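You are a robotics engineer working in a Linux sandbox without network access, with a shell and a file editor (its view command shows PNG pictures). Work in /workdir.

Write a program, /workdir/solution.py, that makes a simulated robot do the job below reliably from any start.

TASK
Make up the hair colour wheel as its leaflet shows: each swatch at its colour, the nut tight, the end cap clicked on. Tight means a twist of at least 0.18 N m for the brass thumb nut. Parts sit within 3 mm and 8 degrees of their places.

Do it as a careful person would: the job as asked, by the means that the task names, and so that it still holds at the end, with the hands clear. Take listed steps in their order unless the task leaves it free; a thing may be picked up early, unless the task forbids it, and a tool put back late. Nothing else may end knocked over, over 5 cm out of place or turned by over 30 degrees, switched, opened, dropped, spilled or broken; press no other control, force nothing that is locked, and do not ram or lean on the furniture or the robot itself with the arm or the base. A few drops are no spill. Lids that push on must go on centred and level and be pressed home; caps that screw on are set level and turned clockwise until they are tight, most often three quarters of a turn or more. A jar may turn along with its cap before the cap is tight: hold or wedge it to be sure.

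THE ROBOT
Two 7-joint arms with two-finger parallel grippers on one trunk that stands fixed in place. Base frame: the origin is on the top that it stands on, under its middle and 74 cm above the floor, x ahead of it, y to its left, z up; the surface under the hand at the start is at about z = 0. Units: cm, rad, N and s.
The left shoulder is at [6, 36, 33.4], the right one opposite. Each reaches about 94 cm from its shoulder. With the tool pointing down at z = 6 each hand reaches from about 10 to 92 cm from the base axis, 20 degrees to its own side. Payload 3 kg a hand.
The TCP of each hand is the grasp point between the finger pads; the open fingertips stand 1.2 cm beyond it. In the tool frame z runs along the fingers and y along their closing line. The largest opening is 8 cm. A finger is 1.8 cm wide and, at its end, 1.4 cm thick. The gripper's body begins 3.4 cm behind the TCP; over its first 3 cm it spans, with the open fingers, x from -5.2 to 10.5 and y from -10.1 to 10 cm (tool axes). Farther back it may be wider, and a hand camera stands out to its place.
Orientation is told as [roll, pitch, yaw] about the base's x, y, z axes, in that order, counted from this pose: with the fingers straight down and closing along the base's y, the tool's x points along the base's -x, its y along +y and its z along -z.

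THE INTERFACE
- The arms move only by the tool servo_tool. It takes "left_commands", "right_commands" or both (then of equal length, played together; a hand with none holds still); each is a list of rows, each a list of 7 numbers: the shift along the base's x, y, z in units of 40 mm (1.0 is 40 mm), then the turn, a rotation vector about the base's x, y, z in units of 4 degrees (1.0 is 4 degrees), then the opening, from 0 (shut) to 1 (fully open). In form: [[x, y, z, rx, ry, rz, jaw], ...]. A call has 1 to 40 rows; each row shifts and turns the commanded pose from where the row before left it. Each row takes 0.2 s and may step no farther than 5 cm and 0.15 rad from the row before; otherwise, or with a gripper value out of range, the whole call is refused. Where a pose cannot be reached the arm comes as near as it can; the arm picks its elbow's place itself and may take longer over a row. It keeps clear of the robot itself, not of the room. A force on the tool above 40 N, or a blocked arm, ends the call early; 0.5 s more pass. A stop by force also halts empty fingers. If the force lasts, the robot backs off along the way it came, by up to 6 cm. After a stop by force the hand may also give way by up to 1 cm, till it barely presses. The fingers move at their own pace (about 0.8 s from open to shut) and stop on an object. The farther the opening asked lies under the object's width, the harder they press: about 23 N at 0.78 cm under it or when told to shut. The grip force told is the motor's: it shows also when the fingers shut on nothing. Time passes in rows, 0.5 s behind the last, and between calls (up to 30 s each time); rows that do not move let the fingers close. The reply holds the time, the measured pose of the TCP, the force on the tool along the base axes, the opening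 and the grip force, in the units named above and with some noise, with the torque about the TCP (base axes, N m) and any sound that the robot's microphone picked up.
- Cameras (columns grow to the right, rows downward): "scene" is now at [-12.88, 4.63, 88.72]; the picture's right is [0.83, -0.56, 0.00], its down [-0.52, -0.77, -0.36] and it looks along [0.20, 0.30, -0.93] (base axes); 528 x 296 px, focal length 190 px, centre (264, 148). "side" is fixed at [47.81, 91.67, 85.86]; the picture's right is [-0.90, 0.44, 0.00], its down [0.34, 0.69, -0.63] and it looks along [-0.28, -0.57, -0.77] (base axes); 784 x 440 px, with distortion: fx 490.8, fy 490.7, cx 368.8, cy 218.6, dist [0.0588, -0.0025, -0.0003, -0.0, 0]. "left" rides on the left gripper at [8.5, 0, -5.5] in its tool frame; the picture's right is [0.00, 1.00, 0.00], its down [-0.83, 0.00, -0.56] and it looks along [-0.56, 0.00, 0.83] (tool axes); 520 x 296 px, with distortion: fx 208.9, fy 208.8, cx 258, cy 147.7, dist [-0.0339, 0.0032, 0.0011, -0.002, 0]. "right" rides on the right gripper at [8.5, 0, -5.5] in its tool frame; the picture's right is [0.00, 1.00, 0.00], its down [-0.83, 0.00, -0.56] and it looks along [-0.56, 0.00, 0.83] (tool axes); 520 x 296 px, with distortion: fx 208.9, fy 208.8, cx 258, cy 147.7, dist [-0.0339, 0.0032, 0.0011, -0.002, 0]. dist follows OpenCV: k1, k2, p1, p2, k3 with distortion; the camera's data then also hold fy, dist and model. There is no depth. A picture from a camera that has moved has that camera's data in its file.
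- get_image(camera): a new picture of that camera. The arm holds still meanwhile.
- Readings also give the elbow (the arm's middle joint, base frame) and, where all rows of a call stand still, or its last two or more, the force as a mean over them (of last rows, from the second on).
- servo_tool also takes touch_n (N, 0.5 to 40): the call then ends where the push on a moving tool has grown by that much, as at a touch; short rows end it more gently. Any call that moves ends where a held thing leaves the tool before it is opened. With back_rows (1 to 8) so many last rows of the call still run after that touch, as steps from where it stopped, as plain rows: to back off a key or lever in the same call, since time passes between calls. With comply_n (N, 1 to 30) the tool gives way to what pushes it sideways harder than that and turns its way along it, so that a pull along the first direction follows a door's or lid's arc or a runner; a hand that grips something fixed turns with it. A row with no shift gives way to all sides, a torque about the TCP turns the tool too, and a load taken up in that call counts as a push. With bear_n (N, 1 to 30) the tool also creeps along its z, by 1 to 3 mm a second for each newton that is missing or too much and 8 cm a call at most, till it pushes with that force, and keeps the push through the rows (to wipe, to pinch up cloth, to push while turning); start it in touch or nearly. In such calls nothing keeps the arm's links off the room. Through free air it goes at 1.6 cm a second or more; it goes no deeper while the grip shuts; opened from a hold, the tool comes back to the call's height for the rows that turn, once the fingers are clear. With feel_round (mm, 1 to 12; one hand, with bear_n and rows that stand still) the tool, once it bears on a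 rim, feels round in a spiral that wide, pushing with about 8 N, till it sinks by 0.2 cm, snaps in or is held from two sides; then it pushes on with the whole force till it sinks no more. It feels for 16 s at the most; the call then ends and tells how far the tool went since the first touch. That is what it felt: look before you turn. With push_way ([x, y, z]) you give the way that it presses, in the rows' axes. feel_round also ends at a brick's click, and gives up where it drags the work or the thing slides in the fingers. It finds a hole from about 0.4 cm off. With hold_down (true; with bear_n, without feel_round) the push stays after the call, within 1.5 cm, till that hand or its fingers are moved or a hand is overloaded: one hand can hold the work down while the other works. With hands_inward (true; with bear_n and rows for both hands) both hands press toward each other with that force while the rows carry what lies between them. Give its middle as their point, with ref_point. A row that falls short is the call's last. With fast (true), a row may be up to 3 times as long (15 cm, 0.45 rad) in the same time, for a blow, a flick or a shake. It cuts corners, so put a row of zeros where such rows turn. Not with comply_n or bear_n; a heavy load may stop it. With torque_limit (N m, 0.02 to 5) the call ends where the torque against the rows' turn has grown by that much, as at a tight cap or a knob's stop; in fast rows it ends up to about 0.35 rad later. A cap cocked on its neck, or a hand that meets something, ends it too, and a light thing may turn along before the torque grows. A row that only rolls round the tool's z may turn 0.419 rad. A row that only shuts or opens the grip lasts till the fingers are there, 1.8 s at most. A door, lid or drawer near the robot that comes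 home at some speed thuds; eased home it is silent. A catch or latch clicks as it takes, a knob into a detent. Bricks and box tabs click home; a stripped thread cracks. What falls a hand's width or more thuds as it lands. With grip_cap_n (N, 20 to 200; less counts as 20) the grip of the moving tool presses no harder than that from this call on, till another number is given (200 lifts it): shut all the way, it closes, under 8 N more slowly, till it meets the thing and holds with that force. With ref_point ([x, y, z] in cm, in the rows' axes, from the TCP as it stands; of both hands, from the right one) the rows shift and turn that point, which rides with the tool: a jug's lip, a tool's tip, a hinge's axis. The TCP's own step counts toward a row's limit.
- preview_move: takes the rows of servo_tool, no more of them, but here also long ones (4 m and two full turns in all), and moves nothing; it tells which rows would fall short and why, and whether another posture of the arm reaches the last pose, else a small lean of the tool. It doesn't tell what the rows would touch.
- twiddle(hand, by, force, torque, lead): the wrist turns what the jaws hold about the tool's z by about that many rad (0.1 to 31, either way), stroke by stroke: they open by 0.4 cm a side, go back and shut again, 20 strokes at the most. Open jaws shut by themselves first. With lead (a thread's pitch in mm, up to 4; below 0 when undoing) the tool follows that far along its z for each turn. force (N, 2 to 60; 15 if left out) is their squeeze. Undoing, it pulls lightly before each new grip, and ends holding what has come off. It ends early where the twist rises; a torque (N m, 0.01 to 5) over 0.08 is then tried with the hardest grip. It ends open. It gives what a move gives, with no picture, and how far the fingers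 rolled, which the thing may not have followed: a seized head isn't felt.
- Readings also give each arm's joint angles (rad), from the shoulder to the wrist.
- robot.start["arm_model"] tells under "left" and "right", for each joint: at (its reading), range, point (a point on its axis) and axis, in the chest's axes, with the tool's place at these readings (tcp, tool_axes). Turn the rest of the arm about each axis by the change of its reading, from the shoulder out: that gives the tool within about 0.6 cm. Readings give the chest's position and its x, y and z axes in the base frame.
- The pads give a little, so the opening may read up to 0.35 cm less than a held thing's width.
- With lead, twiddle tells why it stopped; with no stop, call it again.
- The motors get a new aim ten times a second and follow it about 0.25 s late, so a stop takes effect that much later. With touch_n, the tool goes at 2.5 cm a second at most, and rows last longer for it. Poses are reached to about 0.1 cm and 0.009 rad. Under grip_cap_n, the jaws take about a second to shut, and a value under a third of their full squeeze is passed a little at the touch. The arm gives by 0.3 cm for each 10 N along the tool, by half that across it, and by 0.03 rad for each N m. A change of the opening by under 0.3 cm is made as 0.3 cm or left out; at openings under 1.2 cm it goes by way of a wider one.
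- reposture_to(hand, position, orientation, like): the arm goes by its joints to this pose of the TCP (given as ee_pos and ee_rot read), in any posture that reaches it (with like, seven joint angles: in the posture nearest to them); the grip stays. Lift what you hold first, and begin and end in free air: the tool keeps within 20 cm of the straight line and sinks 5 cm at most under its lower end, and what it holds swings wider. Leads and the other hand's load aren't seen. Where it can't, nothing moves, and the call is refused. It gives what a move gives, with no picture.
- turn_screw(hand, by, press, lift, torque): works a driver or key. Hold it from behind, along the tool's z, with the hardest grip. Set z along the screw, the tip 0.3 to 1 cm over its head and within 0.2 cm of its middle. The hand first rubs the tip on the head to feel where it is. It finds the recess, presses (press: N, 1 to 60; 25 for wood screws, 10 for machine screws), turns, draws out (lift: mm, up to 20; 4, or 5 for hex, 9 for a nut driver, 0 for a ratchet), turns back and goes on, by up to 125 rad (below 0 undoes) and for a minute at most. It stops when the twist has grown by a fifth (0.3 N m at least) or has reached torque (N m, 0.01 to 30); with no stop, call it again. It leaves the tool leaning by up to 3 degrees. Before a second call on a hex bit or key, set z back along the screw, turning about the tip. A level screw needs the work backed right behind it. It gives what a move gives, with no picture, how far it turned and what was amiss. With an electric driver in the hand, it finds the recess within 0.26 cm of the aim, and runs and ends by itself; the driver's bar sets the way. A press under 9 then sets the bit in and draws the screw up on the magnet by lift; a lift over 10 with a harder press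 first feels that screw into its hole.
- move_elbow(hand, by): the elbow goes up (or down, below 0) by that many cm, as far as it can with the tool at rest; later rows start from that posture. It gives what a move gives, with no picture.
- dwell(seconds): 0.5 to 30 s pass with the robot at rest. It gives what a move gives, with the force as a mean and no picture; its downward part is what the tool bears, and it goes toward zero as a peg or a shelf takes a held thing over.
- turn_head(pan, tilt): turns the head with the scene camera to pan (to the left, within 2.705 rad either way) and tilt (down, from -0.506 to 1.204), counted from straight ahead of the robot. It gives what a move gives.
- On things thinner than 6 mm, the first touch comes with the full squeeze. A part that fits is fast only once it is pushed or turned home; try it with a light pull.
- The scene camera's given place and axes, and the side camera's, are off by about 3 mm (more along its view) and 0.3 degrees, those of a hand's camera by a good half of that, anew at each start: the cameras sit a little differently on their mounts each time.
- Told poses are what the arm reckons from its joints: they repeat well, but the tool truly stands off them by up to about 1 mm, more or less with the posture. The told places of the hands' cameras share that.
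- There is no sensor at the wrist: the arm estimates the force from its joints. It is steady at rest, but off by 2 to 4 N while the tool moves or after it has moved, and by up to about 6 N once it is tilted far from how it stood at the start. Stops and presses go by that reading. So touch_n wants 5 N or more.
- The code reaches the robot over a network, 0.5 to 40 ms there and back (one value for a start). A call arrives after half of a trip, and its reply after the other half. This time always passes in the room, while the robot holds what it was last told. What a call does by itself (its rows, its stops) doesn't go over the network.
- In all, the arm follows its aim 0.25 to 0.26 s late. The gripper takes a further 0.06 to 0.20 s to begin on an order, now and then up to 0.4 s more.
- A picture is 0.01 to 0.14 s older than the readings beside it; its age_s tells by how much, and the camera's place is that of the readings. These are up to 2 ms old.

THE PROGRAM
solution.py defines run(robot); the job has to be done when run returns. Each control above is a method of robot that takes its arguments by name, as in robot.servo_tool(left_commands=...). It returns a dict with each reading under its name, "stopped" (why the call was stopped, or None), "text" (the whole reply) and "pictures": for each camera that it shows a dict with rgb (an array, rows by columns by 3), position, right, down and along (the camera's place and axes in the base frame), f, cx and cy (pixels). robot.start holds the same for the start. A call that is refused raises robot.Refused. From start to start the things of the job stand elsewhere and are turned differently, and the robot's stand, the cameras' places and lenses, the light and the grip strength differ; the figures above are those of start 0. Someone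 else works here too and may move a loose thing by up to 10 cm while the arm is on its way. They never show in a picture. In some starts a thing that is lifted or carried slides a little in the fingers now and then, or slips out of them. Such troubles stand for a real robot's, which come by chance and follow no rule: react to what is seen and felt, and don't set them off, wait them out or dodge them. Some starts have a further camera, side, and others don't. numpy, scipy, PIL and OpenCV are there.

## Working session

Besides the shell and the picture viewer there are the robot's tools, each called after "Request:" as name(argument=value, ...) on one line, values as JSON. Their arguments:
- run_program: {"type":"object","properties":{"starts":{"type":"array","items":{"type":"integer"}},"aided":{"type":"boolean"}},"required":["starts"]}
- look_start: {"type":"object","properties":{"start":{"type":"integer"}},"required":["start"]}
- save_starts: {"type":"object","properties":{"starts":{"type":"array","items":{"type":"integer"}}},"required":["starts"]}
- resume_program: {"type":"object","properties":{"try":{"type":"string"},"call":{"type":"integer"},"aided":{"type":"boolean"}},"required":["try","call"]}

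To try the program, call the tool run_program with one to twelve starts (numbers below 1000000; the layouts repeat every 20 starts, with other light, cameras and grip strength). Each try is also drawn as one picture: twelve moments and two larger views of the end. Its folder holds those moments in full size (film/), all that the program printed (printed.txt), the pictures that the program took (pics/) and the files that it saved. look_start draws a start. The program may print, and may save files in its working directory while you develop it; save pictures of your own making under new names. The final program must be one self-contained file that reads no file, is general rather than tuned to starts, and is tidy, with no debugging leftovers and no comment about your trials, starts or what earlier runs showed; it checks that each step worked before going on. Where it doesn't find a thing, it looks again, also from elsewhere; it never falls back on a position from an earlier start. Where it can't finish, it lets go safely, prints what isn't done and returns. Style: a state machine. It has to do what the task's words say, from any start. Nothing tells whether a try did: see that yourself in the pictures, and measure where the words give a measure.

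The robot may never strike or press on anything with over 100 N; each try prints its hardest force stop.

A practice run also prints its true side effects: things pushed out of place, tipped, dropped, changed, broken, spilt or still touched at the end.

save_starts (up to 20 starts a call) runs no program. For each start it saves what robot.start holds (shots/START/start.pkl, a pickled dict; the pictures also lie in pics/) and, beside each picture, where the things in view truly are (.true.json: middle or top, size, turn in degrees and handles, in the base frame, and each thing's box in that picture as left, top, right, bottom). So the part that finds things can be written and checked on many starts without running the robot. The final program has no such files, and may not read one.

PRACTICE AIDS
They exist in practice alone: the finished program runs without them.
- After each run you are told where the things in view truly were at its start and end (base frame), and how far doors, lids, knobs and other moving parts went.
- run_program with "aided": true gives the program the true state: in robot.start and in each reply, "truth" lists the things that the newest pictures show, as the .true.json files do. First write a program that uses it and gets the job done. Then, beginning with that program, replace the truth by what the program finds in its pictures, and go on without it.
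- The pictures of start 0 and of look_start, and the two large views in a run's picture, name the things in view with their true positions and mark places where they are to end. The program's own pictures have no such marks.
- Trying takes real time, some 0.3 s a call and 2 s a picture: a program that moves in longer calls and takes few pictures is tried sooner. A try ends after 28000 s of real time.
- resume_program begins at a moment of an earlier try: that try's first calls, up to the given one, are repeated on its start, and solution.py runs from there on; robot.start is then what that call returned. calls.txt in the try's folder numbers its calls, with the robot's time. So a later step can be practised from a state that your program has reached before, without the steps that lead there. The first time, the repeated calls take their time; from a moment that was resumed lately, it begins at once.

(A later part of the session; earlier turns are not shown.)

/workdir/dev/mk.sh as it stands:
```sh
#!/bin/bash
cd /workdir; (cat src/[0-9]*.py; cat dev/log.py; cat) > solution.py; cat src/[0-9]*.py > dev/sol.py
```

```bash
cd /workdir; cat src/45_parts.py; cd dev; ./mk.sh < watch.py; python -c "import ast;ast.parse(open('/workdir/solution.py').read())"
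```

```text
# --------------------------------------------------------------------------------------
# Finding things in pictures
# --------------------------------------------------------------------------------------

# The tones of things, less those of the table beside them.
TINTS = {"black": (-0.72, -0.17, -0.22), "brown": (-0.32, 0.15, 0.02), "red": (-0.24, 0.8, -0.17),
         "orange": (0.0, 0.45, 0.5), "gold": (0.2, 0.02, 0.61), "white": (0.9, -0.17, -0.18),
         "grey": (0.1, -0.18, -0.24), "blue": (-0.14, -0.45, -0.82), "green": (-0.2, -0.85, 0.13),
         "purple": (-0.08, 0.33, -0.97), "sleeve": (0.3, -0.17, -0.2), "disc": (-0.45, -0.19, -0.23),
         "nut": (-0.1, 0.04, 0.6), "cap": (0.5, 0.27, -0.39), "plate": (0.62, -0.17, -0.16)}
GLARE = np.array([0.85, -0.17, -0.2])
# Only their brightness tells these apart; it keeps within these bounds in light and shade.
SHADES = {"black": (-np.inf, -0.47), "grey": (-0.27, 0.4), "white": (0.55, np.inf)}


def unlikeness(hues, name):
    """How far some hues are from a thing's tint, allowing for glare: over 3 they are of another colour."""
    spread = np.array([0.5 if name in ("sleeve", "nut") else 0.25, 0.08, 0.08])
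    off, wash = (hues - TINTS[name]) / spread, (GLARE - TINTS[name]) / spread
    glare = np.clip(off @ wash / (wash @ wash + 4), -0.3, 0.6)
    return np.linalg.norm(off - glare[..., None] * wash, axis=-1) + 2 * abs(glare)


def likeness(hues, name):
    return np.clip((3 - unlikeness(hues, name)) / 1.5, -1, 1)


def band(pocket):
    """The outline of the coloured band that marks a pocket on the wheel's rim."""
    inner, outer = (arc(radius, PLATE_TOP, pocket * POCKET_STEP - 0.275, pocket * POCKET_STEP + 0.275, 4)
                    for radius in (11.62, 12.58))
    return chain([*inner, *outer[::-1], inner[0]])


BAND_EDGES = np.vstack([band(pocket) for pocket in range(len(COLOURS))])
WHEEL_SPOTS = {colour: arc(12.1, 0, pocket * POCKET_STEP - 0.23, pocket * POCKET_STEP + 0.23, 5)
               for pocket, colour in enumerate(COLOURS)}
WHEEL_SPOTS["plate"] = np.vstack([arc(radius, 0, -POCKET_STEP / 2, -9.5 * POCKET_STEP, 10) for radius in (9, 12.1)])


def find_wheel(picture, near, reach):
    """Looks for the ring of coloured bands within reach of a place: (how well it fits, pose)."""
    cell, border = 0.4, 31
    middle = np.append(near[:2], PLATE_TOP)
    hues, grid = picture.flat(picture.hues, middle, np.add(reach, border * cell), cell)
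    seen = picture.flat(picture.clear, middle, np.add(reach, border * cell), cell)[0] == 1
    votes = {name: np.zeros(seen.shape, np.float32) for name in WHEEL_SPOTS}
    for name, vote in votes.items():
        vote[seen] = likeness(hues[seen], name)
    rows, columns = np.subtract(seen.shape, 2 * border)
    best = (-np.inf, None)
    for yaw in np.radians(np.arange(0, 360, 4)):
        tally = np.zeros((rows, columns), np.float32)
        for name, spots in WHEEL_SPOTS.items():
            for i, j, _ in (spots @ rot_z(yaw).T / cell).round().astype(int) + border:
                tally += votes[name][i:i + rows, j:j + columns]
        if tally.max() > best[0]:
            i, j = np.unravel_index(tally.argmax(), tally.shape)
            best = (tally.max(), (*grid[i + border, j + border, :2], yaw, 0))
    x, y, yaw, _ = climb(lambda poses, span: picture.contrast(placed(BAND_EDGES, poses), span),
                         best[1], (0.2, 0.2, 0.02, 0.16), (3, 2, 1.5, 1, 1))
    return best[0] / sum(map(len, WHEEL_SPOTS.values())), Pose(np.array([x, y, 0.0]), yaw)


def leaflet_spots(inset):
    """Spots along the leaflet's front and side edges, so far inside them."""
    half = LEAFLET_WIDTH / 2 - inset
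    upward = np.array([np.sin(LEAFLET_LEAN), 0, np.cos(LEAFLET_LEAN)])
    front = [max(inset, 0) * upward + (min(inset, 0), y, 0) for y in np.linspace(-18, 18, 13)]
    sides = [length * way + (0, y, 0) for way in (upward, heading(0)) for y in (-half, half) for length in (2, 4, 6, 8)]
    return np.array(front + sides)


def find_leaflet(pictures, wheel):
    """Fits the edges of the leaflet that stands behind the wheel: (how well it fits, pose)."""
    papers = [picture.clear * (unlikeness(picture.hues, "white") < 2) for picture in pictures]

    def score(poses, span):
        total = 0
        for picture, paper in zip(pictures, papers):
            inside, outside = (picture.project(placed(leaflet_spots(inset), poses)) for inset in (span, -span))
            step = picture.sample(paper, inside) - picture.sample(paper, outside)
            total = total + step * picture.sample(picture.clear, inside) * picture.sample(picture.clear, outside)
        return np.clip(total, -1, 1).mean(1)

    poses = np.array([(*(wheel.place[:2] + (x, y)), yaw, 0) for x in np.arange(12, 32, 1.5)
                      for y in np.arange(-24, 25, 1.5) for yaw in np.radians(np.arange(-15, 16, 5))])
    best = climb(score, poses[np.argmax(score(poses, 1.2))], (0.6, 0.6, 0.03, 0), (0.8, 0.5, 0.3))
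    return score(best[None], 0.8)[0], Pose(np.append(best[:2], 0), best[2])


def drum(*rings):
    return np.vstack([arc(radius, height)[:-1] for radius, height in rings])


def tuft(*sections):
    """A stretch of hair through some oval sections (x, half width, height of the middle, half thickness)."""
    return np.array([(x, wide * np.cos(angle), z + thick * np.sin(angle))
                     for x, wide, z, thick in sections for angle in np.radians(np.arange(0, 360, 45))])


class Shape(NamedTuple):
    solids: list        # the corners of convex pieces
    faces: list         # (edges, normal) of faces whose edges show
    spots: np.ndarray   # where its colour shows
    size: float         # how far it reaches from its middle
    middle: float = 0.0  # along its heading


def swatch_shape(roll):
    part = SWATCHES[0]
    head = part.tipped(box((-1.2, 1.2), (-0.72, 0.72), (0, 1.6)), roll)
    hair = part.tipped(tuft((1.2, 0.58, 0.93, 0.33), (4.6, 1.3, 0.42, 0.44), (5.65, 0.92, 0.12, 0.1)), roll)
    top = head[head[:, 2] > head[:, 2].mean()][[0, 1, 3, 2, 0]]
    spots = (head + head.mean(0)) / 2 if roll else np.vstack([
        box((-0.85, 0.85), (-0.3, 0, 0.3), (1.6,)), box((1.9,), (-0.2, 0.2), (1.05,)),
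        box((2.8,), (-0.4, 0, 0.4), (0.85,)), box((3.7, 4.6), (-0.5, 0, 0.5), (0.55,))])
    return Shape([head, hair], [(chain(top), UP)], spots, 3.5, SWATCH_MIDDLE)


def round_shape(part, roll):
    drums, circles, ring = PROFILES[part]
    up = rot_x(roll * np.pi / 2) @ UP
    faces = [(chain(part.tipped(arc(radius, height), roll)), up if height else -up) for radius, height in circles]
    solids = [part.tipped(drum(*rings), roll) for rings in drums]
    if part.is_round(roll):
        return Shape(solids, faces, arc(*ring)[:-1], part.radius)
    return Shape(solids, faces, box(*[(-0.4, 0, 0.4)] * 2, (part.radius,)), part.radius + 0.3)


# Circles (radius, height): of the drums that make up a part, on its two faces, and where its colour shows.
PROFILES = {
    SLEEVE: ([[(1.1, 0), (1.1, 1.6)]], [(1.1, 1.6), (0.44, 1.6), (1.1, 0), (0.44, 0)], (0.77, 1.6)),
    DISC: ([[(5, 0), (5, 0.4)], [(1.7, 0.4), (1.7, 1.6)]], [(1.7, 1.6), (0.44, 1.6)], (3.8, 0.4)),
    NUT: ([[(1.4, 0.5), (1.4, 1.4)], [(0.85, 0), (0.85, 0.5)]],
          [(1.35, 1.4), (0.42, 1.4), (0.85, 0), (0.42, 0)], (0.9, 1.4)),
    CAP: ([[(0.85, 0), (0.85, 1.35), (0.5, 1.7)]], [(0.85, 0), (0.42, 0)], (0.6, 1.6))}
SHAPES = {(part, roll): swatch_shape(roll) if part.is_swatch else round_shape(part, roll)
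          for part in PARTS for roll in part.rolls}
# A swatch bears its number on its head, and the other parts have a hole.
MARK_SPOTS = box(np.linspace(-0.75, 0.75, 9), np.linspace(-0.4, 0.4, 5), (0,))
DARK_MARKS = ("white", "gold", "sleeve", "disc", "nut", "cap")


class Sighting(NamedTuple):
    doubt: float
    part: Part
    pose: Pose
    picture: Picture

    def overlaps(self, part, pose):
        mine, theirs = self.part.footprint(self.pose), part.footprint(pose)
        return (cdist(mine[:, :2], theirs[:, :2]) < 0.7 * np.maximum(mine[:, 3:], theirs[:, 3]) + 0.4).any()


def distance_to(mask):
    return cv2.distanceTransform((~mask).astype(np.uint8), cv2.DIST_L2, 5) * CELL


class Chart:
    """A picture laid flat round a place: 1 where something stands out, -1 where nothing does, 0 if unknown."""

    def __init__(self, picture, marks, grid):
        self.picture, self.marks, self.grid = picture, marks, grid
        too_big = distance_to(distance_to(self.marks < 0) > 6.5) < 6.7
        self.marks[too_big] = 0

    @staticmethod
    def marks_of(difference):
        threshold = np.maximum(1.4, 0.4 * cv2.dilate(difference, np.ones((5, 5))))
        marks = np.clip(3 * (difference / threshold - 1), -1, 1).astype(np.float32)
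        return cv2.morphologyEx(marks, cv2.MORPH_CLOSE, np.ones((3, 3)))

    @classmethod
    def of_table(cls, picture, middle, reach):
        """Shows what is unlike the table."""
        marks = cls.marks_of(np.linalg.norm(picture.hues / (0.35, 0.05, 0.06), axis=2)) * picture.clear
        return cls(picture, *picture.flat(marks, np.append(middle[:2], 0.7), reach + 10))

    @classmethod
    def of_change(cls, picture, wheel, earlier_picture, earlier_wheel):
        """Shows what has changed on the wheel between two pictures from above it."""
        hues, grid = picture.flat(picture.hues, wheel.place + (PLATE_TOP + 0.7) * UP, WHEEL_RADIUS + 12)
        pixels = earlier_picture.project(earlier_wheel.carry((grid - wheel.place) @ rot_z(wheel.yaw)))
        earlier = Picture.sample(earlier_picture.hues, pixels)
        seen = Picture.sample(earlier_picture.clear, pixels) * Picture.sample(picture.clear, picture.project(grid))
        hues -= np.median((hues - earlier)[np.linalg.norm(grid - wheel.place, axis=2) < WHEEL_RADIUS], 0)
        low, high = cv2.erode(earlier, np.ones((3, 3))), cv2.dilate(earlier, np.ones((3, 3)))
        difference = np.linalg.norm((hues - np.clip(hues, low, high)) / (0.07, 0.04, 0.04), axis=2)
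        return cls(picture, cls.marks_of(difference * (seen == 1)) * seen, grid)

    def blobs(self):
        """The cells and half widths of what stands out."""
        solid = cv2.GaussianBlur(np.where(self.marks == 0, -0.2, self.marks), (0, 0), 0.4 / CELL) > -0.1
        depth = cv2.GaussianBlur(distance_to(~solid), (0, 0), 1)
        peaks = (depth == cv2.dilate(depth, np.ones((15, 15)))) & (depth > 0.35)
        border = round(10 / CELL)
        return [(i, j, depth[i, j]) for i, j in np.argwhere(peaks[border:-border, border:-border]) + border]

    def matches(self, part, roll, i, j):
        """Where a part best covers a blob, and no more, either way round: (fit, pose)."""
        shape = SHAPES[part, roll]
        count = round((shape.size + 2.8) / CELL)
        wide = count + round((1 + shape.middle) / CELL)
        patch = self.marks[i - wide:i + wide + 1, j - wide:j + wide + 1]
        level, origin = self.grid[i, j], self.picture.origin
        found = []
        for yaw in np.radians([0] if part.is_round(roll) else np.arange(0, 360, 10)):
            pose = Pose(level - 0.7 * UP - shape.middle * heading(yaw), yaw)
            stencil = np.zeros((2 * count + 1,) * 2, np.uint8)
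            for corners in shape.solids:
                rays = pose.carry(corners) - origin
                cells = (origin + rays * (level - origin)[2] / rays[:, 2:] - level) / CELL + count
                cv2.fillConvexPoly(stencil, cv2.convexHull(cells[:, 1::-1].round().astype(np.int32)), 1)
            fringe = abs(distance_to(stencil > 0) - 0.45) < 0.35
            kernel = stencil / stencil.sum() - fringe / fringe.sum()
            fits = cv2.matchTemplate(patch, kernel.astype(np.float32), cv2.TM_CCORR) / 2
            shift = (np.unravel_index(fits.argmax(), fits.shape) - np.array(fits.shape) // 2) * CELL
            found.append((fits.max(), Pose(pose.place + np.append(shift, 0), yaw, roll)))
        found.sort(key=lambda entry: -entry[0])
        return found[:1] + [entry for entry in found if np.cos(entry[1].yaw - found[0][1].yaw) < 0][:1]

    def sightings(self, wanted, upset=None):
        """Every way of taking something that stands out for one of some parts; one of them may have tipped."""
        kinds = [([part for part in kind if part in wanted], 0) for kind in (SWATCHES, [SLEEVE], [DISC], [NUT], [CAP])]
        kinds += [([upset], roll) for roll in (upset.rolls[1:] if upset else ())]
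        found = []
        for i, j, depth in self.blobs():
            for parts, roll in kinds:
                if parts and (len(wanted) == 1 or (depth > 2.4) == (DISC in parts)):
                    found += [Sighting(1 - fit + odd, part, pose, self.picture)
                              for fit, pose in self.matches(parts[0], roll, i, j)
                              for part, odd in zip(parts, oddness(self.picture, parts, pose))]
        return [sighting for sighting in found if sighting.doubt < 1]


def oddness(picture, parts, pose):
    """How unlike each of some parts of one shape a thing is, by its colour and the mark on its top."""
    shape = SHAPES[parts[0], pose.roll]
    pixels = picture.project(pose.carry(shape.spots))
    hues = picture.sample(picture.hues, pixels)[picture.sample(picture.clear, pixels) == 1]
    if len(hues) < 0.6 * len(pixels):
        return np.full(len(parts), np.inf)
    unglared = np.median(hues[np.argsort(hues[:, 0])[:len(hues) // 2]], 0)
    top = parts[0].top(pose.roll) * UP
    middle = picture.sample(picture.hues, picture.project(pose.carry(MARK_SPOTS + top)))[:, 0]
    light, dark = middle.max() - np.median(middle), np.median(middle) - middle.min()
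    marks = np.array([dark if part.name in DARK_MARKS else light for part in parts])
    marked = pose.roll in {CAP: (2,), NUT: (0, 2)}.get(parts[0], (0,))
    shades = np.array([np.clip(unglared[0], *SHADES.get(part.name, (-np.inf, np.inf))) for part in parts])
    return (np.array([unlikeness(unglared, part.name) / 8 for part in parts])
            + marked * (np.maximum(0.2 - marks, 0) + abs(shades - unglared[0])))


def outline(picture, shape, pose):
    """The edges by which a shape shows at a pose, in its own frame."""
    pixels = [picture.project(pose.carry(corners)) for corners in shape.solids]
    sight = (picture.origin - pose.place) @ rot_z(pose.yaw)
    edges = [rim for rim, normal in shape.faces if normal @ sight > 0.25 * np.linalg.norm(sight)]
    for corners, own in zip(shape.solids, pixels):
        order = cv2.convexHull(own, returnPoints=False)[:, 0]
        rim = chain(corners[np.append(order, order[0])])
        middles = picture.project(pose.carry(rim.mean(1))).tolist()
        edges.append(rim[[all(cv2.pointPolygonTest(cv2.convexHull(hull), middle, False) < 0
                              for hull in pixels if hull is not own) for middle in middles]])
    return np.vstack(edges)


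def refine(pictures, part, pose, rough=False):
    """Fits a part's edges to some pictures, from a pose that is nearly or only roughly right."""
    edges = [outline(picture, SHAPES[part, pose.roll], pose) for picture in pictures]

    def score(poses, span):
        return sum(picture.contrast(placed(own, poses), span) for picture, own in zip(pictures, edges))

    free_height = pose.on_wheel and len(pictures) > 1
    steps = np.array([0.2, 0.2, 0 if part.is_round(pose.roll) else 0.05, 0.2 * free_height])
    best = (*pose.place[:2], pose.yaw, pose.place[2])
    if rough:
        best = climb(score, best, 2 * steps, (5, 2.5))
    x, y, yaw, z = climb(score, best, steps, (2.5, 1.5, 1, 1, 1))
    return Pose(np.array([x, y, z]), yaw, pose.roll)


def sharpness(picture, part, pose):
    """How clearly a picture shows a part's edges at a pose, from 0 to 1."""
    return picture.contrast(pose.carry(outline(picture, SHAPES[part, pose.roll], pose))[None], 1.2)[0]


def fitness(pictures, part, pose):
    """How well some pictures show a part at a pose, by its edges, colour and mark."""
    return np.mean([sharpness(picture, part, pose) - 0.4 * min(oddness(picture, [part], pose)[0], 1)
                    for picture in pictures])


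def make_out(pictures, part, near, levels):
    """Tries every way in which a part may lie near a pose, at some levels; returns the one that fits best."""
    middle = SHAPES[part, 0].middle

    def guesses(pose, level, roll):
        """A swatch may point the other way from the same head, or lie end for end."""
        ways = ([(0, 0)] if part.is_round(roll) else [(0, 0), (0, 180), (2 * middle, 180)] if part.is_swatch
                else [(0, turn) for turn in range(0, 360, 45)])
        return [Pose(pose.carry([ahead, 0, level - pose.place[2]]), pose.yaw + np.radians(turn), roll)
                for ahead, turn in ways]

    found = []
    for _ in range(2):
        poses = [refine(pictures, part, guess, rough=True)
                 for level in levels for roll in part.rolls for guess in guesses(near, level, roll)]
        found += [(fitness(pictures, part, pose), pose) for pose in poses]
        near = max(found, key=lambda entry: entry[0])[1]
        levels = [near.place[2] * near.on_wheel]
    return near


def number_offset(picture, part, pose):
    """How far the number on a swatch's head is from where it would be at a pose."""
    spots = box(np.arange(-1, 1.01, 0.05), np.arange(-0.5, 0.51, 0.05), (part.height,))
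    ink = picture.sample(picture.tones, picture.project(pose.carry(spots)))[:, 0]
    ink = -ink if part.name in DARK_MARKS else ink
    ink -= np.percentile(ink, 30)
    weights = np.clip(ink / (ink.max() + 1e-6) - 0.4, 1e-6, 0.2)
    return weights @ spots[:, :2] / weights.sum()


def sits_at(pictures, part, home):
    """Whether some pictures show a part in its place; for a swatch, they are from above."""
    seen = refine(pictures, part, home)
    number = number_offset(pictures[0], part, home) if part.is_swatch else np.zeros(2)
    return (np.linalg.norm(seen.place - home.place) < 0.45 and abs(wrap(seen.yaw - home.yaw)) < 0.14
            and fitness(pictures, part, seen) > (0.36 if part.is_swatch else 0.22)
            and (abs(number) < (0.28, 0.36)).all())
```

```bash
cd /workdir; sed -n 258,282p src/30_plan.py; sed -n 1,172p src/60_job.py
```

```text
                    options.append((cost + toll + reach + 8 * max(0.3 - room, 0), Plan(grasp, stage=stage)))
        return min(options, key=lambda option: option[0])[1]

    def taking(self, part, pose, busy_hand):
        """The best plan that begins with a grasp, or None."""
        fittings = self.fittings(part, self.scene.wheel, needed=True)
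        may_drag = part.is_swatch and from_pedestal(pose.place)[0] < 15 and not pose.on_wheel
        cost, plan = self.direct(part, pose, fittings, busy_hand)
        if cost < fittings[0][0] + 5:
            return plan
        for fetch_cost, grasp in self.fetching_grasps(part, pose)[:3]:
            if cost < fittings[0][0] + fetch_cost + 2.5 or fetch_cost > 7 and may_drag:
                break
            stage = self.staging(part, pose.roll, grasp, fittings, (pose.place + self.scene.wheel.place) / 2)
            if stage is not None:
                return Plan(grasp, stage=stage)
        return plan if np.isfinite(cost) else None

    def plan(self, part, busy_hand, least_room):
        """Takes a part if that leaves the fingers enough room, else drags it clear; None if neither will do."""
        pose = self.scene.loose[part]
        plan = self.taking(part, pose, busy_hand)
        if plan is None or self.hand_room(part, pose, plan.grasp) < least_room:
            return self.dragging(part, pose) or plan
        return plan


# --------------------------------------------------------------------------------------
# The job, as a state machine: each state is a method that returns the next state
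# --------------------------------------------------------------------------------------

# Places of a hand's camera from which the table is looked over; the later ones only if need be.
VIEWS = [(27, 70, 40), (34, 37, 41), (28, 3, 40), (34, -31, 41), (27, -60, 40)]
MORE_VIEWS = [(x, y, 32) for x in (14, 38) for y in (14, -14, 58, -58, 80)] + [(36, 36, 32), (36, -36, 32)]
VIEW_LEAN = np.radians(28)
SAFE_HEIGHT = 36.0
TOUCH = 7.0                         # N
THREAD_PITCH, THREAD_LENGTH, NUT_TORQUE = 1.25, 7.5, 0.3    # mm, mm, N m
POCKET_FLOOR, POCKET_WALL = 0.26, 0.75     # the most that a head stands too high on these
CRAMPED = 3.0                       # the planner's cost above which the wheel is given more room
SETBACKS_PER_PART, ROUNDS = 14, 150     # the most before the job is given up


class Job:
    def __init__(self, robot):
        self.room, self.scene = Room(), Scene()
        self.arms = Arms(robot, self.room)
        self.eyes = Eyes(self.arms, self.room, self.scene)
        self.planner = Planner(self.room, self.scene)
        self.hand = "left"
        self.part = self.plan = None
        self.taken = None           # how the part lay when the hand last went for it
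        self.offset = None          # of the held part from where the grasp was meant, in tool axes
        self.origin = None          # of the wheel, as long as it has not been slid
        self.least_room = 0.0       # with less room for the fingers, the part is first dragged clear
        self.turns = 0.0            # that the fingers have given the nut
        self.setbacks = self.rounds = 0

    def run(self):
        state = self.start
        while state is not None and self.setbacks < SETBACKS_PER_PART + 4:
            try:
                state = state()
            except Setback as setback:
                print(f"{self.part.name if self.part else 'start'}: {setback}")
                self.setbacks = max(self.setbacks + 1, SETBACKS_PER_PART * isinstance(setback, Impasse))
                state = self.recover
        self.finish()

    # ---- helpers ----

    def take_turn(self, hand):
        self.arms.park(other(hand))
        self.hand = hand

    def look_with(self, options):
        """Brings an open hand to the best of some poses (hand, place, axes, cost); tells whether it got to one."""
        options = [(cost + self.planner.cost(hand, [(place, axes)] * 2) + 1.0 * (hand != self.hand), hand, place, axes)
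                   for hand, place, axes, cost in options]
        for cost, hand, place, axes in sorted(options, key=lambda option: option[0])[:3]:
            if np.isfinite(cost):
                self.take_turn(hand)
                if self.arms.try_to_go(hand, [(place, axes)] * 2):
                    if self.offset is None and self.arms.jaw[hand] < 8:
                        self.arms.set_jaw(hand, 8.0)
                    return True
        return False

    def look_from(self, camera_place, hands=HANDS):
        """Brings a hand's camera to look down from a place; tells whether one could get there."""
        return self.look_with((hand, camera_place - axes @ CAMERA_MOUNT, axes, 2 * abs(np.cos(yaw)))
                              for hand in hands for yaw in np.radians([90, -90, 180, 0])
                              for axes in [tool_axes(yaw, VIEW_LEAN)])

    def look_over_wheel(self, hands=HANDS):
        if not any(self.look_from(self.scene.wheel.place + height * UP, hands) for height in (25, 30, 36)):
            raise Setback("no camera gets over the wheel")

    def look_round(self, pose):
        """Pictures of the part from three sides, as far as a hand gets there."""
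        middle = pose.carry([SHAPES[self.part, 0].middle / 2, 0, 0])
        distance = max(14.0 if self.part == DISC else 7.8, (POST_TOP + 2.2 - middle[2]) * pose.on_wheel)
        stands = [(tool_axes(yaw, lean), lean) for yaw in ALL_YAWS for lean in ([0] if pose.on_wheel else [0, 0.7])]
        pictures = []
        for _ in range(3):
            if self.look_with((hand, middle - distance * axes[:, 2], axes,
                               8 * lean + sum(6 * max(axes[:, 1] @ seen.axes[:, 1] + 0.2, 0) for seen in pictures))
                              for hand in HANDS for axes, lean in stands):
                pictures.append(self.eyes.look(self.hand))
        return pictures

    def check_hold(self):
        """A part that is only to be moved may be held anyhow."""
        gap, width = self.arms.gap(self.hand), self.plan.grasp.width(self.part)
        if not (0.5 if self.plan.grasp.deep else width - 0.5) < gap < width + 0.5:
            raise Setback(f"it is not in the fingers, which stand {gap} cm apart")

    def check_reach(self, *path):
        if not self.arms.can_slide(self.hand, path):
            self.room.dead_ends += [(self.hand, *pose) for pose in path]
            raise Setback("the arm cannot get there in this posture")

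    def aim(self, path):
        """A path of the tool, corrected for how the part sits in the fingers."""
        return path if self.offset is None else [(place + axes @ self.offset, axes) for place, axes in path]

    def seat_path(self):
        home = self.part.home(self.scene.wheel)
        pose = home if self.part.is_swatch else Pose(home.place, self.plan.spin)
        return self.aim(self.plan.grasp.wheel_path(self.part, pose))

    def lower(self, place, axes, stride=0.2):
        """Lowers the tool to a place or till it touches; tells how far it stayed above."""
        self.arms.slide(self.hand, place, axes, stride, touch_n=TOUCH)
        return self.arms.place(self.hand)[2] - place[2]

    def sink(self, height, axes, stride=0.2):
        """Like lower, straight down from where the tool is."""
        return self.lower(np.append(self.arms.place(self.hand)[:2], height), axes, stride)

    def land(self, place, axes):
        """Sets the held part on the table, slowly for the last of the way."""
        if self.lower(place + 0.9 * UP, axes, 0.4) < 0.2:
            self.lower(place - 0.1 * UP, axes, 0.12)

    def back_off(self):
        """Raises the tool off the table, and above the post if it is over the wheel; slantwise if need be."""
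        place, axes = self.arms.place(self.hand), self.arms.axes(self.hand)
        if self.scene.wheel and np.linalg.norm((place - self.scene.wheel.place)[:2]) < WHEEL_RADIUS:
            place = place + max(POST_TOP + 2.8 - place[2], 0) * UP
        elif place[2] < 4.5:
            place = place + 1.5 * UP - 2.5 * axes[:, 2]
        goals = [place] + [place + length * heading(way) for length in (2, 5) for way in ALL_YAWS[::3]]
        self.arms.move(self.hand, next((goal for goal in goals if self.arms.can_slide(self.hand, [(goal, None)])), place))

    def let_go(self, retreat, play=0.9):
        self.arms.set_jaw(self.hand, self.arms.gap(self.hand) + play)
        self.offset = None
        self.arms.move(self.hand, *retreat)

    # ---- states ----

    def start(self):
        for hand in HANDS:
            rise = SAFE_HEIGHT - self.arms.place(hand)[2]
            if rise > 0:
                self.arms.slide(hand, self.arms.place(hand) + rise * UP)
        return self.survey

    def survey(self):
        for views in (VIEWS, MORE_VIEWS):
            for view in views:
                if self.look_from(view):
                    self.eyes.glance(self.hand)
            if self.eyes.find_layout():
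                self.eyes.take_stock()
                self.look_over_wheel()
                self.eyes.before = self.eyes.overview(self.hand)
                self.origin = self.scene.wheel.place
                return self.choose
        raise Impasse("the wheel and its leaflet are nowhere to be seen")

    def choose(self):
        self.part = next((part for part in PARTS if part not in self.scene.fitted), None)
        self.rounds += 1
        if self.part is None or self.setbacks >= SETBACKS_PER_PART or self.rounds > ROUNDS:
            return None
        if self.part == NUT and self.turns:
            return self.return_to_nut
        if self.part not in self.scene.loose:
            return self.search
        due = [self.part] if self.scene.fitted else PARTS
        if self.origin is not None and self.planner.worst_fitting(due, self.scene.wheel) > CRAMPED:
            return self.make_room
        self.plan = self.planner.plan(self.part, self.hand, self.least_room)
        if self.plan is None:
            self.eyes.forget(self.part)
```

Request:
run_program(starts=[200,203,205,207,208,211,212,229])

```text
start 200: the program ran to its end; ended at 910 s after 451 calls; force stops 0; side effects: none; picture: runs/047_start200/film.png
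truly, at the start (base frame, cm): colour wheel base middle [26.5, 29.9, 3.6], turned -94.0 degrees; black hair swatch middle [9.6, 11.5, 0.8], turned -90.0 degrees; brown hair swatch middle [34.2, 48.6, 0.8], turned -131.0 degrees; red hair swatch middle [28.9, 2.8, 0.8], turned -122.0 degrees; orange hair swatch middle [9.4, 50.6, 0.8], turned -151.0 degrees; gold hair swatch middle [16.1, -1.1, 0.8], turned -58.0 degrees; white hair swatch middle [3.9, 60.6, 0.8], turned 54.0 degrees; grey hair swatch middle [19.2, 10.3, 0.8], turned -112.0 degrees; blue hair swatch middle [19.4, 53.3, 0.8], turned 58.0 degrees; green hair swatch middle [33.8, 62.0, 0.8], turned 167.0 degrees; purple hair swatch middle [47.7, 10.9, 0.8], turned 147.0 degrees; spacer sleeve middle [21.9, 46.9, 0.8], turned -6.0 degrees; clamp disc middle [19.0, -11.5, 0.8], turned 94.0 degrees; brass thumb nut middle [9.6, 6.5, 0.7], turned -59.0 degrees; pink end cap middle [26.8, 63.6, 0.9], turned 42.0 degrees; wheel leaflet middle [52.7, 39.0, 13.3], turned -90.0 degrees
truly, at the end (base frame, cm): colour wheel base middle [28.5, 27.8, 3.6], turned -96.0 degrees; black hair swatch middle [36.1, 27.0, 2.4], turned -96.0 degrees; brown hair swatch middle [34.3, 22.7, 2.4], turned -132.0 degrees; red hair swatch middle [30.2, 20.3, 2.4], turned -168.0 degrees; orange hair swatch middle [25.4, 20.7, 2.4], turned 156.0 degrees; gold hair swatch middle [21.9, 23.9, 2.4], turned 120.0 degrees; white hair swatch middle [20.8, 28.6, 2.4], turned 84.0 degrees; grey hair swatch middle [22.7, 32.9, 2.4], turned 48.0 degrees; blue hair swatch middle [26.9, 35.4, 2.4], turned 12.0 degrees; green hair swatch middle [31.6, 34.9, 2.4], turned -24.0 degrees; purple hair swatch middle [35.1, 31.7, 2.4], turned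 -59.0 degrees; spacer sleeve middle [28.5, 27.8, 2.4], turned 73.0 degrees; clamp disc middle [28.5, 27.8, 4.0], turned -155.0 degrees; brass thumb nut middle [28.5, 27.8, 5.5], turned -146.0 degrees; pink end cap middle [28.5, 27.8, 7.1], turned 135.0 degrees; thumb handle middle [16.2, -88.9, 0.8], turned 0.0 degrees
disc: the right arm was stopped on its way (stopped (right hand): the held thing left the tool; the commanded pose is now the measured one)
Done: the wheel is made up.
!! real 481 sim 910.2

start 203: the program ran to its end; ended at 791 s after 404 calls; force stops 0; side effects: none; picture: runs/047_start203/film.png
truly, at the start (base frame, cm): colour wheel base middle [27.4, -4.8, 3.6], turned -93.0 degrees; black hair swatch middle [14.5, -21.8, 0.8], turned -92.0 degrees; brown hair swatch middle [33.9, 15.9, 0.8], turned -170.0 degrees; red hair swatch middle [29.8, -31.3, 0.8], turned -75.0 degrees; orange hair swatch middle [8.1, 8.5, 0.8], turned -58.0 degrees; gold hair swatch middle [22.3, -39.1, 0.8], turned 124.0 degrees; white hair swatch middle [22.0, 26.2, 0.8], turned -70.0 degrees; grey hair swatch middle [26.1, -24.3, 0.8], turned -101.0 degrees; blue hair swatch middle [22.7, 13.3, 0.8], turned -95.0 degrees; green hair swatch middle [43.8, 17.5, 0.8], turned -43.0 degrees; purple hair swatch middle [35.6, -25.1, 0.8], turned -105.0 degrees; spacer sleeve middle [46.2, 9.3, 0.8], turned 65.0 degrees; clamp disc middle [36.7, -49.3, 0.8], turned 26.0 degrees; brass thumb nut middle [17.2, -47.6, 0.7], turned -154.0 degrees; pink end cap middle [31.2, 31.8, 0.9], turned -102.0 degrees; wheel leaflet middle [54.5, -16.6, 13.3], turned -94.0 degrees
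truly, at the end (base frame, cm): colour wheel base middle [27.3, -4.7, 3.6], turned -93.0 degrees; black hair swatch middle [35.0, -5.1, 2.4], turned -92.0 degrees; brown hair swatch middle [33.3, -9.5, 2.4], turned -129.0 degrees; red hair swatch middle [29.4, -12.1, 2.4], turned -165.0 degrees; orange hair swatch middle [24.6, -11.9, 2.4], turned 159.0 degrees; gold hair swatch middle [20.9, -8.9, 2.4], turned 123.0 degrees; white hair swatch middle [19.7, -4.4, 2.4], turned 87.0 degrees; grey hair swatch middle [21.3, 0.1, 2.4], turned 51.0 degrees; blue hair swatch middle [25.3, 2.7, 2.4], turned 15.0 degrees; green hair swatch middle [30.0, 2.5, 2.4], turned -21.0 degrees; purple hair swatch middle [33.8, -0.5, 2.4], turned -57.0 degrees; spacer sleeve middle [27.3, -4.7, 2.4], turned -132.0 degrees; clamp disc middle [27.3, -4.7, 4.0], turned 145.0 degrees; brass thumb nut middle [27.3, -4.7, 5.5], turned -12.0 degrees; pink end cap middle [27.3, -4.7, 7.1], turned 98.0 degrees
!! sits 51 sleeve True [ 0.    0.08 -0.03] 0.32
Done: the wheel is made up.
!! real 416 sim 791.2

start 205: the program ran to its end; ended at 1142 s after 554 calls; force stops 0; side effects: none; picture: runs/047_start205/film.png
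truly, at the start (base frame, cm): colour wheel base middle [28.5, 34.0, 3.6], turned -94.0 degrees; black hair swatch middle [19.6, 8.0, 0.8], turned -97.0 degrees; brown hair swatch middle [34.2, 54.8, 0.8], turned -167.0 degrees; red hair swatch middle [44.3, 14.6, 0.8], turned 68.0 degrees; orange hair swatch middle [21.0, 53.2, 0.8], turned -87.0 degrees; gold hair swatch middle [30.1, 7.3, 0.8], turned 111.0 degrees; white hair swatch middle [15.8, 69.5, 0.8], turned -34.0 degrees; grey hair swatch middle [17.3, 16.3, 0.8], turned 106.0 degrees; blue hair swatch middle [27.3, 62.2, 0.8], turned -166.0 degrees; green hair swatch middle [39.0, 63.2, 0.8], turned -98.0 degrees; purple hair swatch middle [29.6, 15.1, 0.8], turned -83.0 degrees; spacer sleeve middle [4.2, 48.1, 0.8], turned 48.0 degrees; clamp disc middle [43.3, -9.7, 0.8], turned -154.0 degrees; brass thumb nut middle [25.3, -6.7, 0.7], turned -41.0 degrees; pink end cap middle [38.6, 76.5, 0.9], turned 29.0 degrees; wheel leaflet middle [58.3, 41.1, 13.3], turned -91.0 degrees
truly, at the end (base frame, cm): colour wheel base middle [28.5, 34.0, 3.6], turned -94.0 degrees; black hair swatch middle [36.3, 33.4, 2.4], turned -94.0 degrees; brown hair swatch middle [34.4, 28.9, 2.4], turned -131.0 degrees; red hair swatch middle [30.3, 26.5, 2.4], turned -167.0 degrees; orange hair swatch middle [25.7, 26.8, 2.4], turned 158.0 degrees; gold hair swatch middle [22.0, 29.9, 2.4], turned 122.0 degrees; white hair swatch middle [20.9, 34.5, 2.4], turned 86.0 degrees; grey hair swatch middle [22.6, 38.9, 2.4], turned 50.0 degrees; blue hair swatch middle [26.7, 41.4, 2.4], turned 14.0 degrees; green hair swatch middle [31.4, 41.1, 2.4], turned -22.0 degrees; purple hair swatch middle [35.0, 38.0, 2.4],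 turned -58.0 degrees; spacer sleeve middle [28.6, 33.9, 2.4], turned 151.0 degrees; clamp disc middle [28.5, 34.0, 4.0], turned 86.0 degrees; brass thumb nut middle [28.5, 34.0, 5.5], turned -123.0 degrees; pink end cap middle [28.5, 34.0, 7.1], turned -130.0 degrees
sleeve: it has moved
!! sits 96 sleeve True [ 0.   -0.05 -0.04] 0.29
brown: it has slid in the fingers
blue: it does not go into its pocket
Done: the wheel is made up.
!! real 573 sim 1142.1

start 207: the program ran to its end; ended at 834 s after 423 calls; force stops 0; side effects: none; picture: runs/047_start207/film.png
truly, at the start (base frame, cm): colour wheel base middle [31.0, 25.5, 3.6], turned -90.0 degrees; black hair swatch middle [25.4, 3.4, 0.8], turned -100.0 degrees; brown hair swatch middle [36.5, 46.1, 0.8], turned 169.0 degrees; red hair swatch middle [33.7, 0.5, 0.8], turned -160.0 degrees; orange hair swatch middle [22.2, 43.9, 0.8], turned 75.0 degrees; gold hair swatch middle [17.6, -7.1, 0.8], turned -169.0 degrees; white hair swatch middle [20.5, 63.8, 0.8], turned -125.0 degrees; grey hair swatch middle [6.1, 13.6, 0.8], turned 78.0 degrees; blue hair swatch middle [24.4, 55.9, 0.8], turned -45.0 degrees; green hair swatch middle [35.6, 58.1, 0.8], turned 70.0 degrees; purple hair swatch middle [34.3, 8.6, 0.8], turned 104.0 degrees; spacer sleeve middle [49.6, 53.8, 0.8], turned 96.0 degrees; clamp disc middle [6.3, -20.0, 0.8], turned -116.0 degrees; brass thumb nut middle [29.0, -15.4, 0.7], turned -143.0 degrees; pink end cap middle [13.8, 67.4, 0.9], turned 129.0 degrees; wheel leaflet middle [57.5, 21.0, 13.3], turned -84.0 degrees
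truly, at the end (base frame, cm): colour wheel base middle [30.9, 25.4, 3.6], turned -90.0 degrees; black hair swatch middle [38.6, 25.4, 2.4], turned -90.0 degrees; brown hair swatch middle [37.1, 20.9, 2.4], turned -126.0 degrees; red hair swatch middle [33.3, 18.1, 2.4], turned -162.0 degrees; orange hair swatch middle [28.5, 18.1, 2.4], turned 162.0 degrees; gold hair swatch middle [24.7, 20.9, 2.4], turned 126.0 degrees; white hair swatch middle [23.2, 25.4, 2.4], turned 90.0 degrees; grey hair swatch middle [24.7, 29.9, 2.4], turned 54.0 degrees; blue hair swatch middle [28.5, 32.7, 2.4], turned 18.0 degrees; green hair swatch middle [33.3, 32.7, 2.4], turned -18.0 degrees; purple hair swatch middle [37.2, 29.9, 2.4], turned -54.0 degrees; spacer sleeve middle [31.0, 25.5, 2.4], turned -119.0 degrees; clamp disc middle [30.9, 25.5, 4.0], turned 84.0 degrees; brass thumb nut middle [30.9, 25.4, 5.5], turned -107.0 degrees; pink end cap middle [30.9, 25.4, 7.1], turned -30.0 degrees
!! sits 59 sleeve True [ 0.05  0.2  -0.02] 0.34
disc: it has moved
Done: the wheel is made up.
!! real 428 sim 834.4

start 208: the program ran to its end; ended at 922 s after 466 calls; force stops 0; side effects: none; picture: runs/047_start208/film.png
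truly, at the start (base frame, cm): colour wheel base middle [27.0, -7.5, 3.6], turned -89.0 degrees; black hair swatch middle [21.2, -24.8, 0.8], turned -97.0 degrees; brown hair swatch middle [39.7, 9.3, 0.8], turned 74.0 degrees; red hair swatch middle [42.5, -27.9, 0.8], turned -108.0 degrees; orange hair swatch middle [26.0, 9.1, 0.8], turned 97.0 degrees; gold hair swatch middle [23.9, -37.5, 0.8], turned -125.0 degrees; white hair swatch middle [31.1, 29.9, 0.8], turned -34.0 degrees; grey hair swatch middle [2.4, -14.0, 0.8], turned 47.0 degrees; blue hair swatch middle [17.0, 18.3, 0.8], turned -118.0 degrees; green hair swatch middle [46.6, 19.4, 0.8], turned 139.0 degrees; purple hair swatch middle [32.1, -30.6, 0.8], turned 141.0 degrees; spacer sleeve middle [31.7, 16.3, 0.8], turned -106.0 degrees; clamp disc middle [51.9, -41.4, 0.8], turned -118.0 degrees; brass thumb nut middle [31.1, -40.9, 0.7], turned -157.0 degrees; pink end cap middle [21.2, 32.4, 0.9], turned 60.0 degrees; wheel leaflet middle [59.5, -8.7, 13.3], turned -90.0 degrees
truly, at the end (base frame, cm): colour wheel base middle [26.9, -7.7, 3.6], turned -89.0 degrees; black hair swatch middle [34.6, -7.6, 2.4], turned -88.0 degrees; brown hair swatch middle [33.2, -12.1, 2.4], turned -125.0 degrees; red hair swatch middle [29.3, -15.0, 2.4], turned -162.0 degrees; orange hair swatch middle [24.6, -15.0, 2.4], turned 163.0 degrees; gold hair swatch middle [20.6, -12.3, 2.4], turned 127.0 degrees; white hair swatch middle [19.1, -7.8, 2.4], turned 90.0 degrees; grey hair swatch middle [20.6, -3.3, 2.4], turned 55.0 degrees; blue hair swatch middle [24.4, -0.4, 2.4], turned 19.0 degrees; green hair swatch middle [29.2, -0.4, 2.4], turned -18.0 degrees; purple hair swatch middle [33.1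, -3.1, 2.4], turned -53.0 degrees; spacer sleeve middle [26.9, -7.7, 2.4], turned -6.0 degrees; clamp disc middle [26.8, -7.6, 4.0], turned 61.0 degrees; brass thumb nut middle [26.9, -7.7, 5.5], turned -15.0 degrees; pink end cap middle [26.9, -7.7, 7.1], turned 179.0 degrees
!! sits 53 sleeve True [ 0.03  0.02 -0.11] 0.3
grey: it is not in the fingers, which stand 0.0 cm apart
cap: it has moved
Done: the wheel is made up.
!! real 472 sim 921.6

start 211: the program ran to its end; ended at 961 s after 468 calls; force stops 0; side effects: none; picture: runs/047_start211/film.png
truly, at the start (base frame, cm): colour wheel base middle [31.0, 35.5, 3.6], turned -90.0 degrees; black hair swatch middle [27.4, 6.2, 0.8], turned 163.0 degrees; brown hair swatch middle [38.6, 54.3, 0.8], turned 112.0 degrees; red hair swatch middle [37.6, 9.1, 0.8], turned -75.0 degrees; orange hair swatch middle [13.4, 47.9, 0.8], turned -20.0 degrees; gold hair swatch middle [15.4, 8.8, 0.8], turned 86.0 degrees; white hair swatch middle [14.0, 57.2, 0.8], turned -64.0 degrees; grey hair swatch middle [15.8, 17.1, 0.8], turned -115.0 degrees; blue hair swatch middle [22.0, 64.3, 0.8], turned -100.0 degrees; green hair swatch middle [28.0, 52.5, 0.8], turned -76.0 degrees; purple hair swatch middle [33.9, 17.8, 0.8], turned 8.0 degrees; spacer sleeve middle [32.2, 69.7, 0.8], turned 88.0 degrees; clamp disc middle [43.6, -7.8, 0.8], turned -130.0 degrees; brass thumb nut middle [16.0, -7.1, 0.7], turned 132.0 degrees; pink end cap middle [14.6, 77.8, 0.9], turned -4.0 degrees; wheel leaflet middle [57.8, 33.5, 13.3], turned -90.0 degrees
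truly, at the end (base frame, cm): colour wheel base middle [31.0, 35.5, 3.6], turned -90.0 degrees; black hair swatch middle [38.7, 35.4, 2.4], turned -90.0 degrees; brown hair swatch middle [37.2, 30.9, 2.4], turned -126.0 degrees; red hair swatch middle [33.3, 28.2, 2.4], turned -162.0 degrees; orange hair swatch middle [28.6, 28.2, 2.4], turned 162.0 degrees; gold hair swatch middle [24.8, 30.9, 2.4], turned 126.0 degrees; white hair swatch middle [23.3, 35.4, 2.4], turned 90.0 degrees; grey hair swatch middle [24.7, 40.0, 2.4], turned 54.0 degrees; blue hair swatch middle [28.6, 42.8, 2.4], turned 18.0 degrees; green hair swatch middle [33.4, 42.8, 2.4], turned -19.0 degrees; purple hair swatch middle [37.2, 40.0, 2.4], turned -54.0 degrees; spacer sleeve middle [30.9, 35.5, 2.4], turned -172.0 degrees; clamp disc middle [31.1, 35.5, 4.0], turned -150.0 degrees; brass thumb nut middle [31.0, 35.5, 5.5], turned -154.0 degrees; pink end cap middle [31.0, 35.5, 7.1], turned 97.0 degrees
nut: it has moved
nut: it has moved
Done: the wheel is made up.
!! real 483 sim 960.8

start 212: the program ran to its end; ended at 887 s after 446 calls; force stops 0; side effects: none; picture: runs/047_start212/film.png
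truly, at the start (base frame, cm): colour wheel base middle [31.0, 25.5, 3.6], turned -90.0 degrees; black hair swatch middle [23.1, 9.0, 0.8], turned 98.0 degrees; brown hair swatch middle [29.0, 54.3, 0.8], turned -82.0 degrees; red hair swatch middle [30.9, -1.1, 0.8], turned -115.0 degrees; orange hair swatch middle [30.2, 43.5, 0.8], turned -103.0 degrees; gold hair swatch middle [16.1, -5.3, 0.8], turned -5.0 degrees; white hair swatch middle [22.2, 60.8, 0.8], turned 134.0 degrees; grey hair swatch middle [11.6, 10.3, 0.8], turned 162.0 degrees; blue hair swatch middle [14.3, 46.2, 0.8], turned -134.0 degrees; green hair swatch middle [40.2, 56.4, 0.8], turned -10.0 degrees; purple hair swatch middle [36.5, 8.9, 0.8], turned 82.0 degrees; spacer sleeve middle [39.8, 47.9, 0.8], turned -85.0 degrees; clamp disc middle [42.3, -12.1, 0.8], turned -173.0 degrees; brass thumb nut middle [24.9, -12.3, 0.7], turned -45.0 degrees; pink end cap middle [45.7, 67.8, 0.9], turned 8.0 degrees; wheel leaflet middle [58.2, 23.2, 13.3], turned -91.0 degrees
truly, at the end (base frame, cm): colour wheel base middle [30.9, 25.3, 3.6], turned -90.0 degrees; black hair swatch middle [38.6, 25.4, 2.4], turned -90.0 degrees; brown hair swatch middle [37.1, 20.8, 2.4], turned -127.0 degrees; red hair swatch middle [33.2, 18.0, 2.4], turned -162.0 degrees; orange hair swatch middle [28.5, 18.0, 2.4], turned 162.0 degrees; gold hair swatch middle [24.7, 20.8, 2.4], turned 126.0 degrees; white hair swatch middle [23.2, 25.3, 2.4], turned 90.0 degrees; grey hair swatch middle [24.8, 29.9, 2.4], turned 54.0 degrees; blue hair swatch middle [28.5, 32.6, 2.4], turned 18.0 degrees; green hair swatch middle [33.3, 32.7, 2.4], turned -18.0 degrees; purple hair swatch middle [37.1, 29.8, 2.4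], turned -55.0 degrees; spacer sleeve middle [30.9, 25.4, 2.4], turned 156.0 degrees; clamp disc middle [30.9, 25.4, 4.0], turned 29.0 degrees; brass thumb nut middle [30.9, 25.3, 5.5], turned 109.0 degrees; pink end cap middle [30.9, 25.3, 7.1], turned 129.0 degrees
!! sits 57 sleeve True [0.01 0.   0.01] 0.3
red: it is not in the fingers, which stand 0.0 cm apart
Done: the wheel is made up.
!! real 460 sim 887.3

start 229: the program ran to its end; ended at 914 s after 500 calls; force stops 1, the hardest at 40 N; side effects: none; picture: runs/047_start229/film.png
truly, at the start (base frame, cm): colour wheel base middle [31.0, -14.5, 3.6], turned -90.0 degrees; black hair swatch middle [25.1, -34.9, 0.8], turned -76.0 degrees; brown hair swatch middle [41.4, 7.3, 0.8], turned 116.0 degrees; red hair swatch middle [36.5, -41.4, 0.8], turned -104.0 degrees; orange hair swatch middle [5.6, -11.0, 0.8], turned -19.0 degrees; gold hair swatch middle [18.9, -42.9, 0.8], turned -47.0 degrees; white hair swatch middle [18.3, 12.2, 0.8], turned -170.0 degrees; grey hair swatch middle [10.2, -21.5, 0.8], turned 70.0 degrees; blue hair swatch middle [25.5, 6.4, 0.8], turned -49.0 degrees; green hair swatch middle [42.9, 14.7, 0.8], turned -115.0 degrees; purple hair swatch middle [42.0, -32.4, 0.8], turned 13.0 degrees; spacer sleeve middle [18.3, 28.0, 0.8], turned 98.0 degrees; clamp disc middle [45.2, -56.4, 0.8], turned -44.0 degrees; brass thumb nut middle [12.4, -54.8, 0.7], turned -44.0 degrees; pink end cap middle [26.3, 13.3, 0.9], turned 180.0 degrees; wheel leaflet middle [59.3, -5.5, 13.3], turned -91.0 degrees
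truly, at the end (base frame, cm): colour wheel base middle [31.1, -5.5, 3.6], turned -53.0 degrees; black hair swatch middle [37.3, -1.0, 2.4], turned -55.0 degrees; brown hair swatch middle [38.8, -5.4, 2.4], turned -91.0 degrees; red hair swatch middle [39.4, -9.1, 2.1], turned 56.0 degrees; orange hair swatch middle [35.5, -15.1, 2.6], turned -126.0 degrees; gold hair swatch middle [38.7, 3.2, 2.4], turned -93.0 degrees; white hair swatch middle [18.3, 12.2, 0.8], turned -170.0 degrees; grey hair swatch middle [10.2, -21.5, 0.8], turned 70.0 degrees; blue hair swatch middle [23.9, 8.8, 0.8], turned -109.0 degrees; green hair swatch middle [42.9, 14.7, 0.8], turned -115.0 degrees; purple hair swatch middle [42.1, -32.4, 0.8], turned 13.0 degrees; spacer sleeve middle [31.1, -5.6, 2.4], turned 54.0 degrees; clamp disc middle [45.2, -56.4, 0.8], turned -44.0 degrees; brass thumb nut middle [12.4, -54.8, 0.7], turned -44.0 degrees; pink end cap middle [26.3, 13.3, 0.9], turned 180.0 degrees
!! sits 70 sleeve True [-0.12 -0.04  0.04] 0.33
gold: it does not sit in its place
!! onwheel 229 gold None 0
gold: it is not in the fingers, which stand 2.11 cm apart
gold: the fingers met something on their way down
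gold: the fingers met something on their way down
gold: the fingers met something on their way down
gold: the fingers met something on their way down
gold: neither arm reaches it
gold: neither arm reaches it
Not done: gold, white, grey, blue, green, purple, disc, nut, cap
!! real 476 sim 913.5
```

```bash
cd /workdir/runs/047_start229; grep -n "PLAN\|^gold\|^!!\|SITS" log.txt | head -60
```

```text
24:     PLAN sleeve right [120. -23.   0.] fetch [20.   0.4  0. ] room 3.39
44:     PLAN sleeve left [120.   0.   0.] direct None room 2.62
71:!! sits 70 sleeve True [-0.12 -0.04  0.04] 0.33
75:     PLAN black left [ 0. 30.  0.] direct None room 2.73
94:     SITS 92 black True [-0.11  0.12  0.  ] 0.62
97:     PLAN brown left [180.   0.   0.] direct None room 2.69
117:     SITS 114 brown True [0.04 0.2  0.  ] 0.56
124:     PLAN red right [ 0. 20.  0.] direct None room 5.67
144:     SITS 140 red True [-0.16  0.09  0.  ] 0.7
147:     SITS 142 orange False [-0.11 -0.32  0.  ] 0.04
164:     PLAN orange right [0. 0. 0.] direct None room 5.08
184:     SITS 177 orange True [-0.09  0.21  0.  ] 0.61
188:     PLAN gold right [  0.  45. -38.] fetch [ 35.  -35.6   0. ] room 6.29
206:     PLAN gold left [0. 0. 0.] direct None room 4.41
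224:     SITS 216 gold False [-0.05 -0.04  0.  ] 0.45
225:gold: it does not sit in its place
234:     SITS 225 gold False [-0.12  0.06  0.  ] 0.43
239:!! onwheel 229 gold None 0
256:     PLAN gold left [0. 0. 0.] fetch [38.   3.4  0. ] room 0.71
262:gold: it is not in the fingers, which stand 2.11 cm apart
283:     PLAN gold left [180.   0.   0.] fetch [38.   3.4  0. ] room 3.23
288:gold: the fingers met something on their way down
296:     SITS 282 gold False [0.41 0.75 0.  ] 0.02
330:     PLAN gold left [180.   0.   0.] fetch [38.   3.4  0. ] room 4.9
335:gold: the fingers met something on their way down
343:     SITS 326 gold False [-0.62  0.46  0.  ] 0.01
377:     PLAN gold left [0. 0. 0.] fetch [38.   3.4  0. ] room 3.72
381:gold: the fingers met something on their way down
389:     SITS 369 gold False [0.54 0.37 0.  ] 0.02
417:     PLAN gold right [180.   0.   0.] fetch [38.   3.4  0. ] room 4.93
422:gold: the fingers met something on their way down
427:     SITS 404 gold False [0.69 0.59 0.  ] 0.01
471:gold: neither arm reaches it
476:     SITS 451 gold False [-0.2  0.2  0. ] -0.01
522:gold: neither arm reaches it
528:!! real 476 sim 913.5
```

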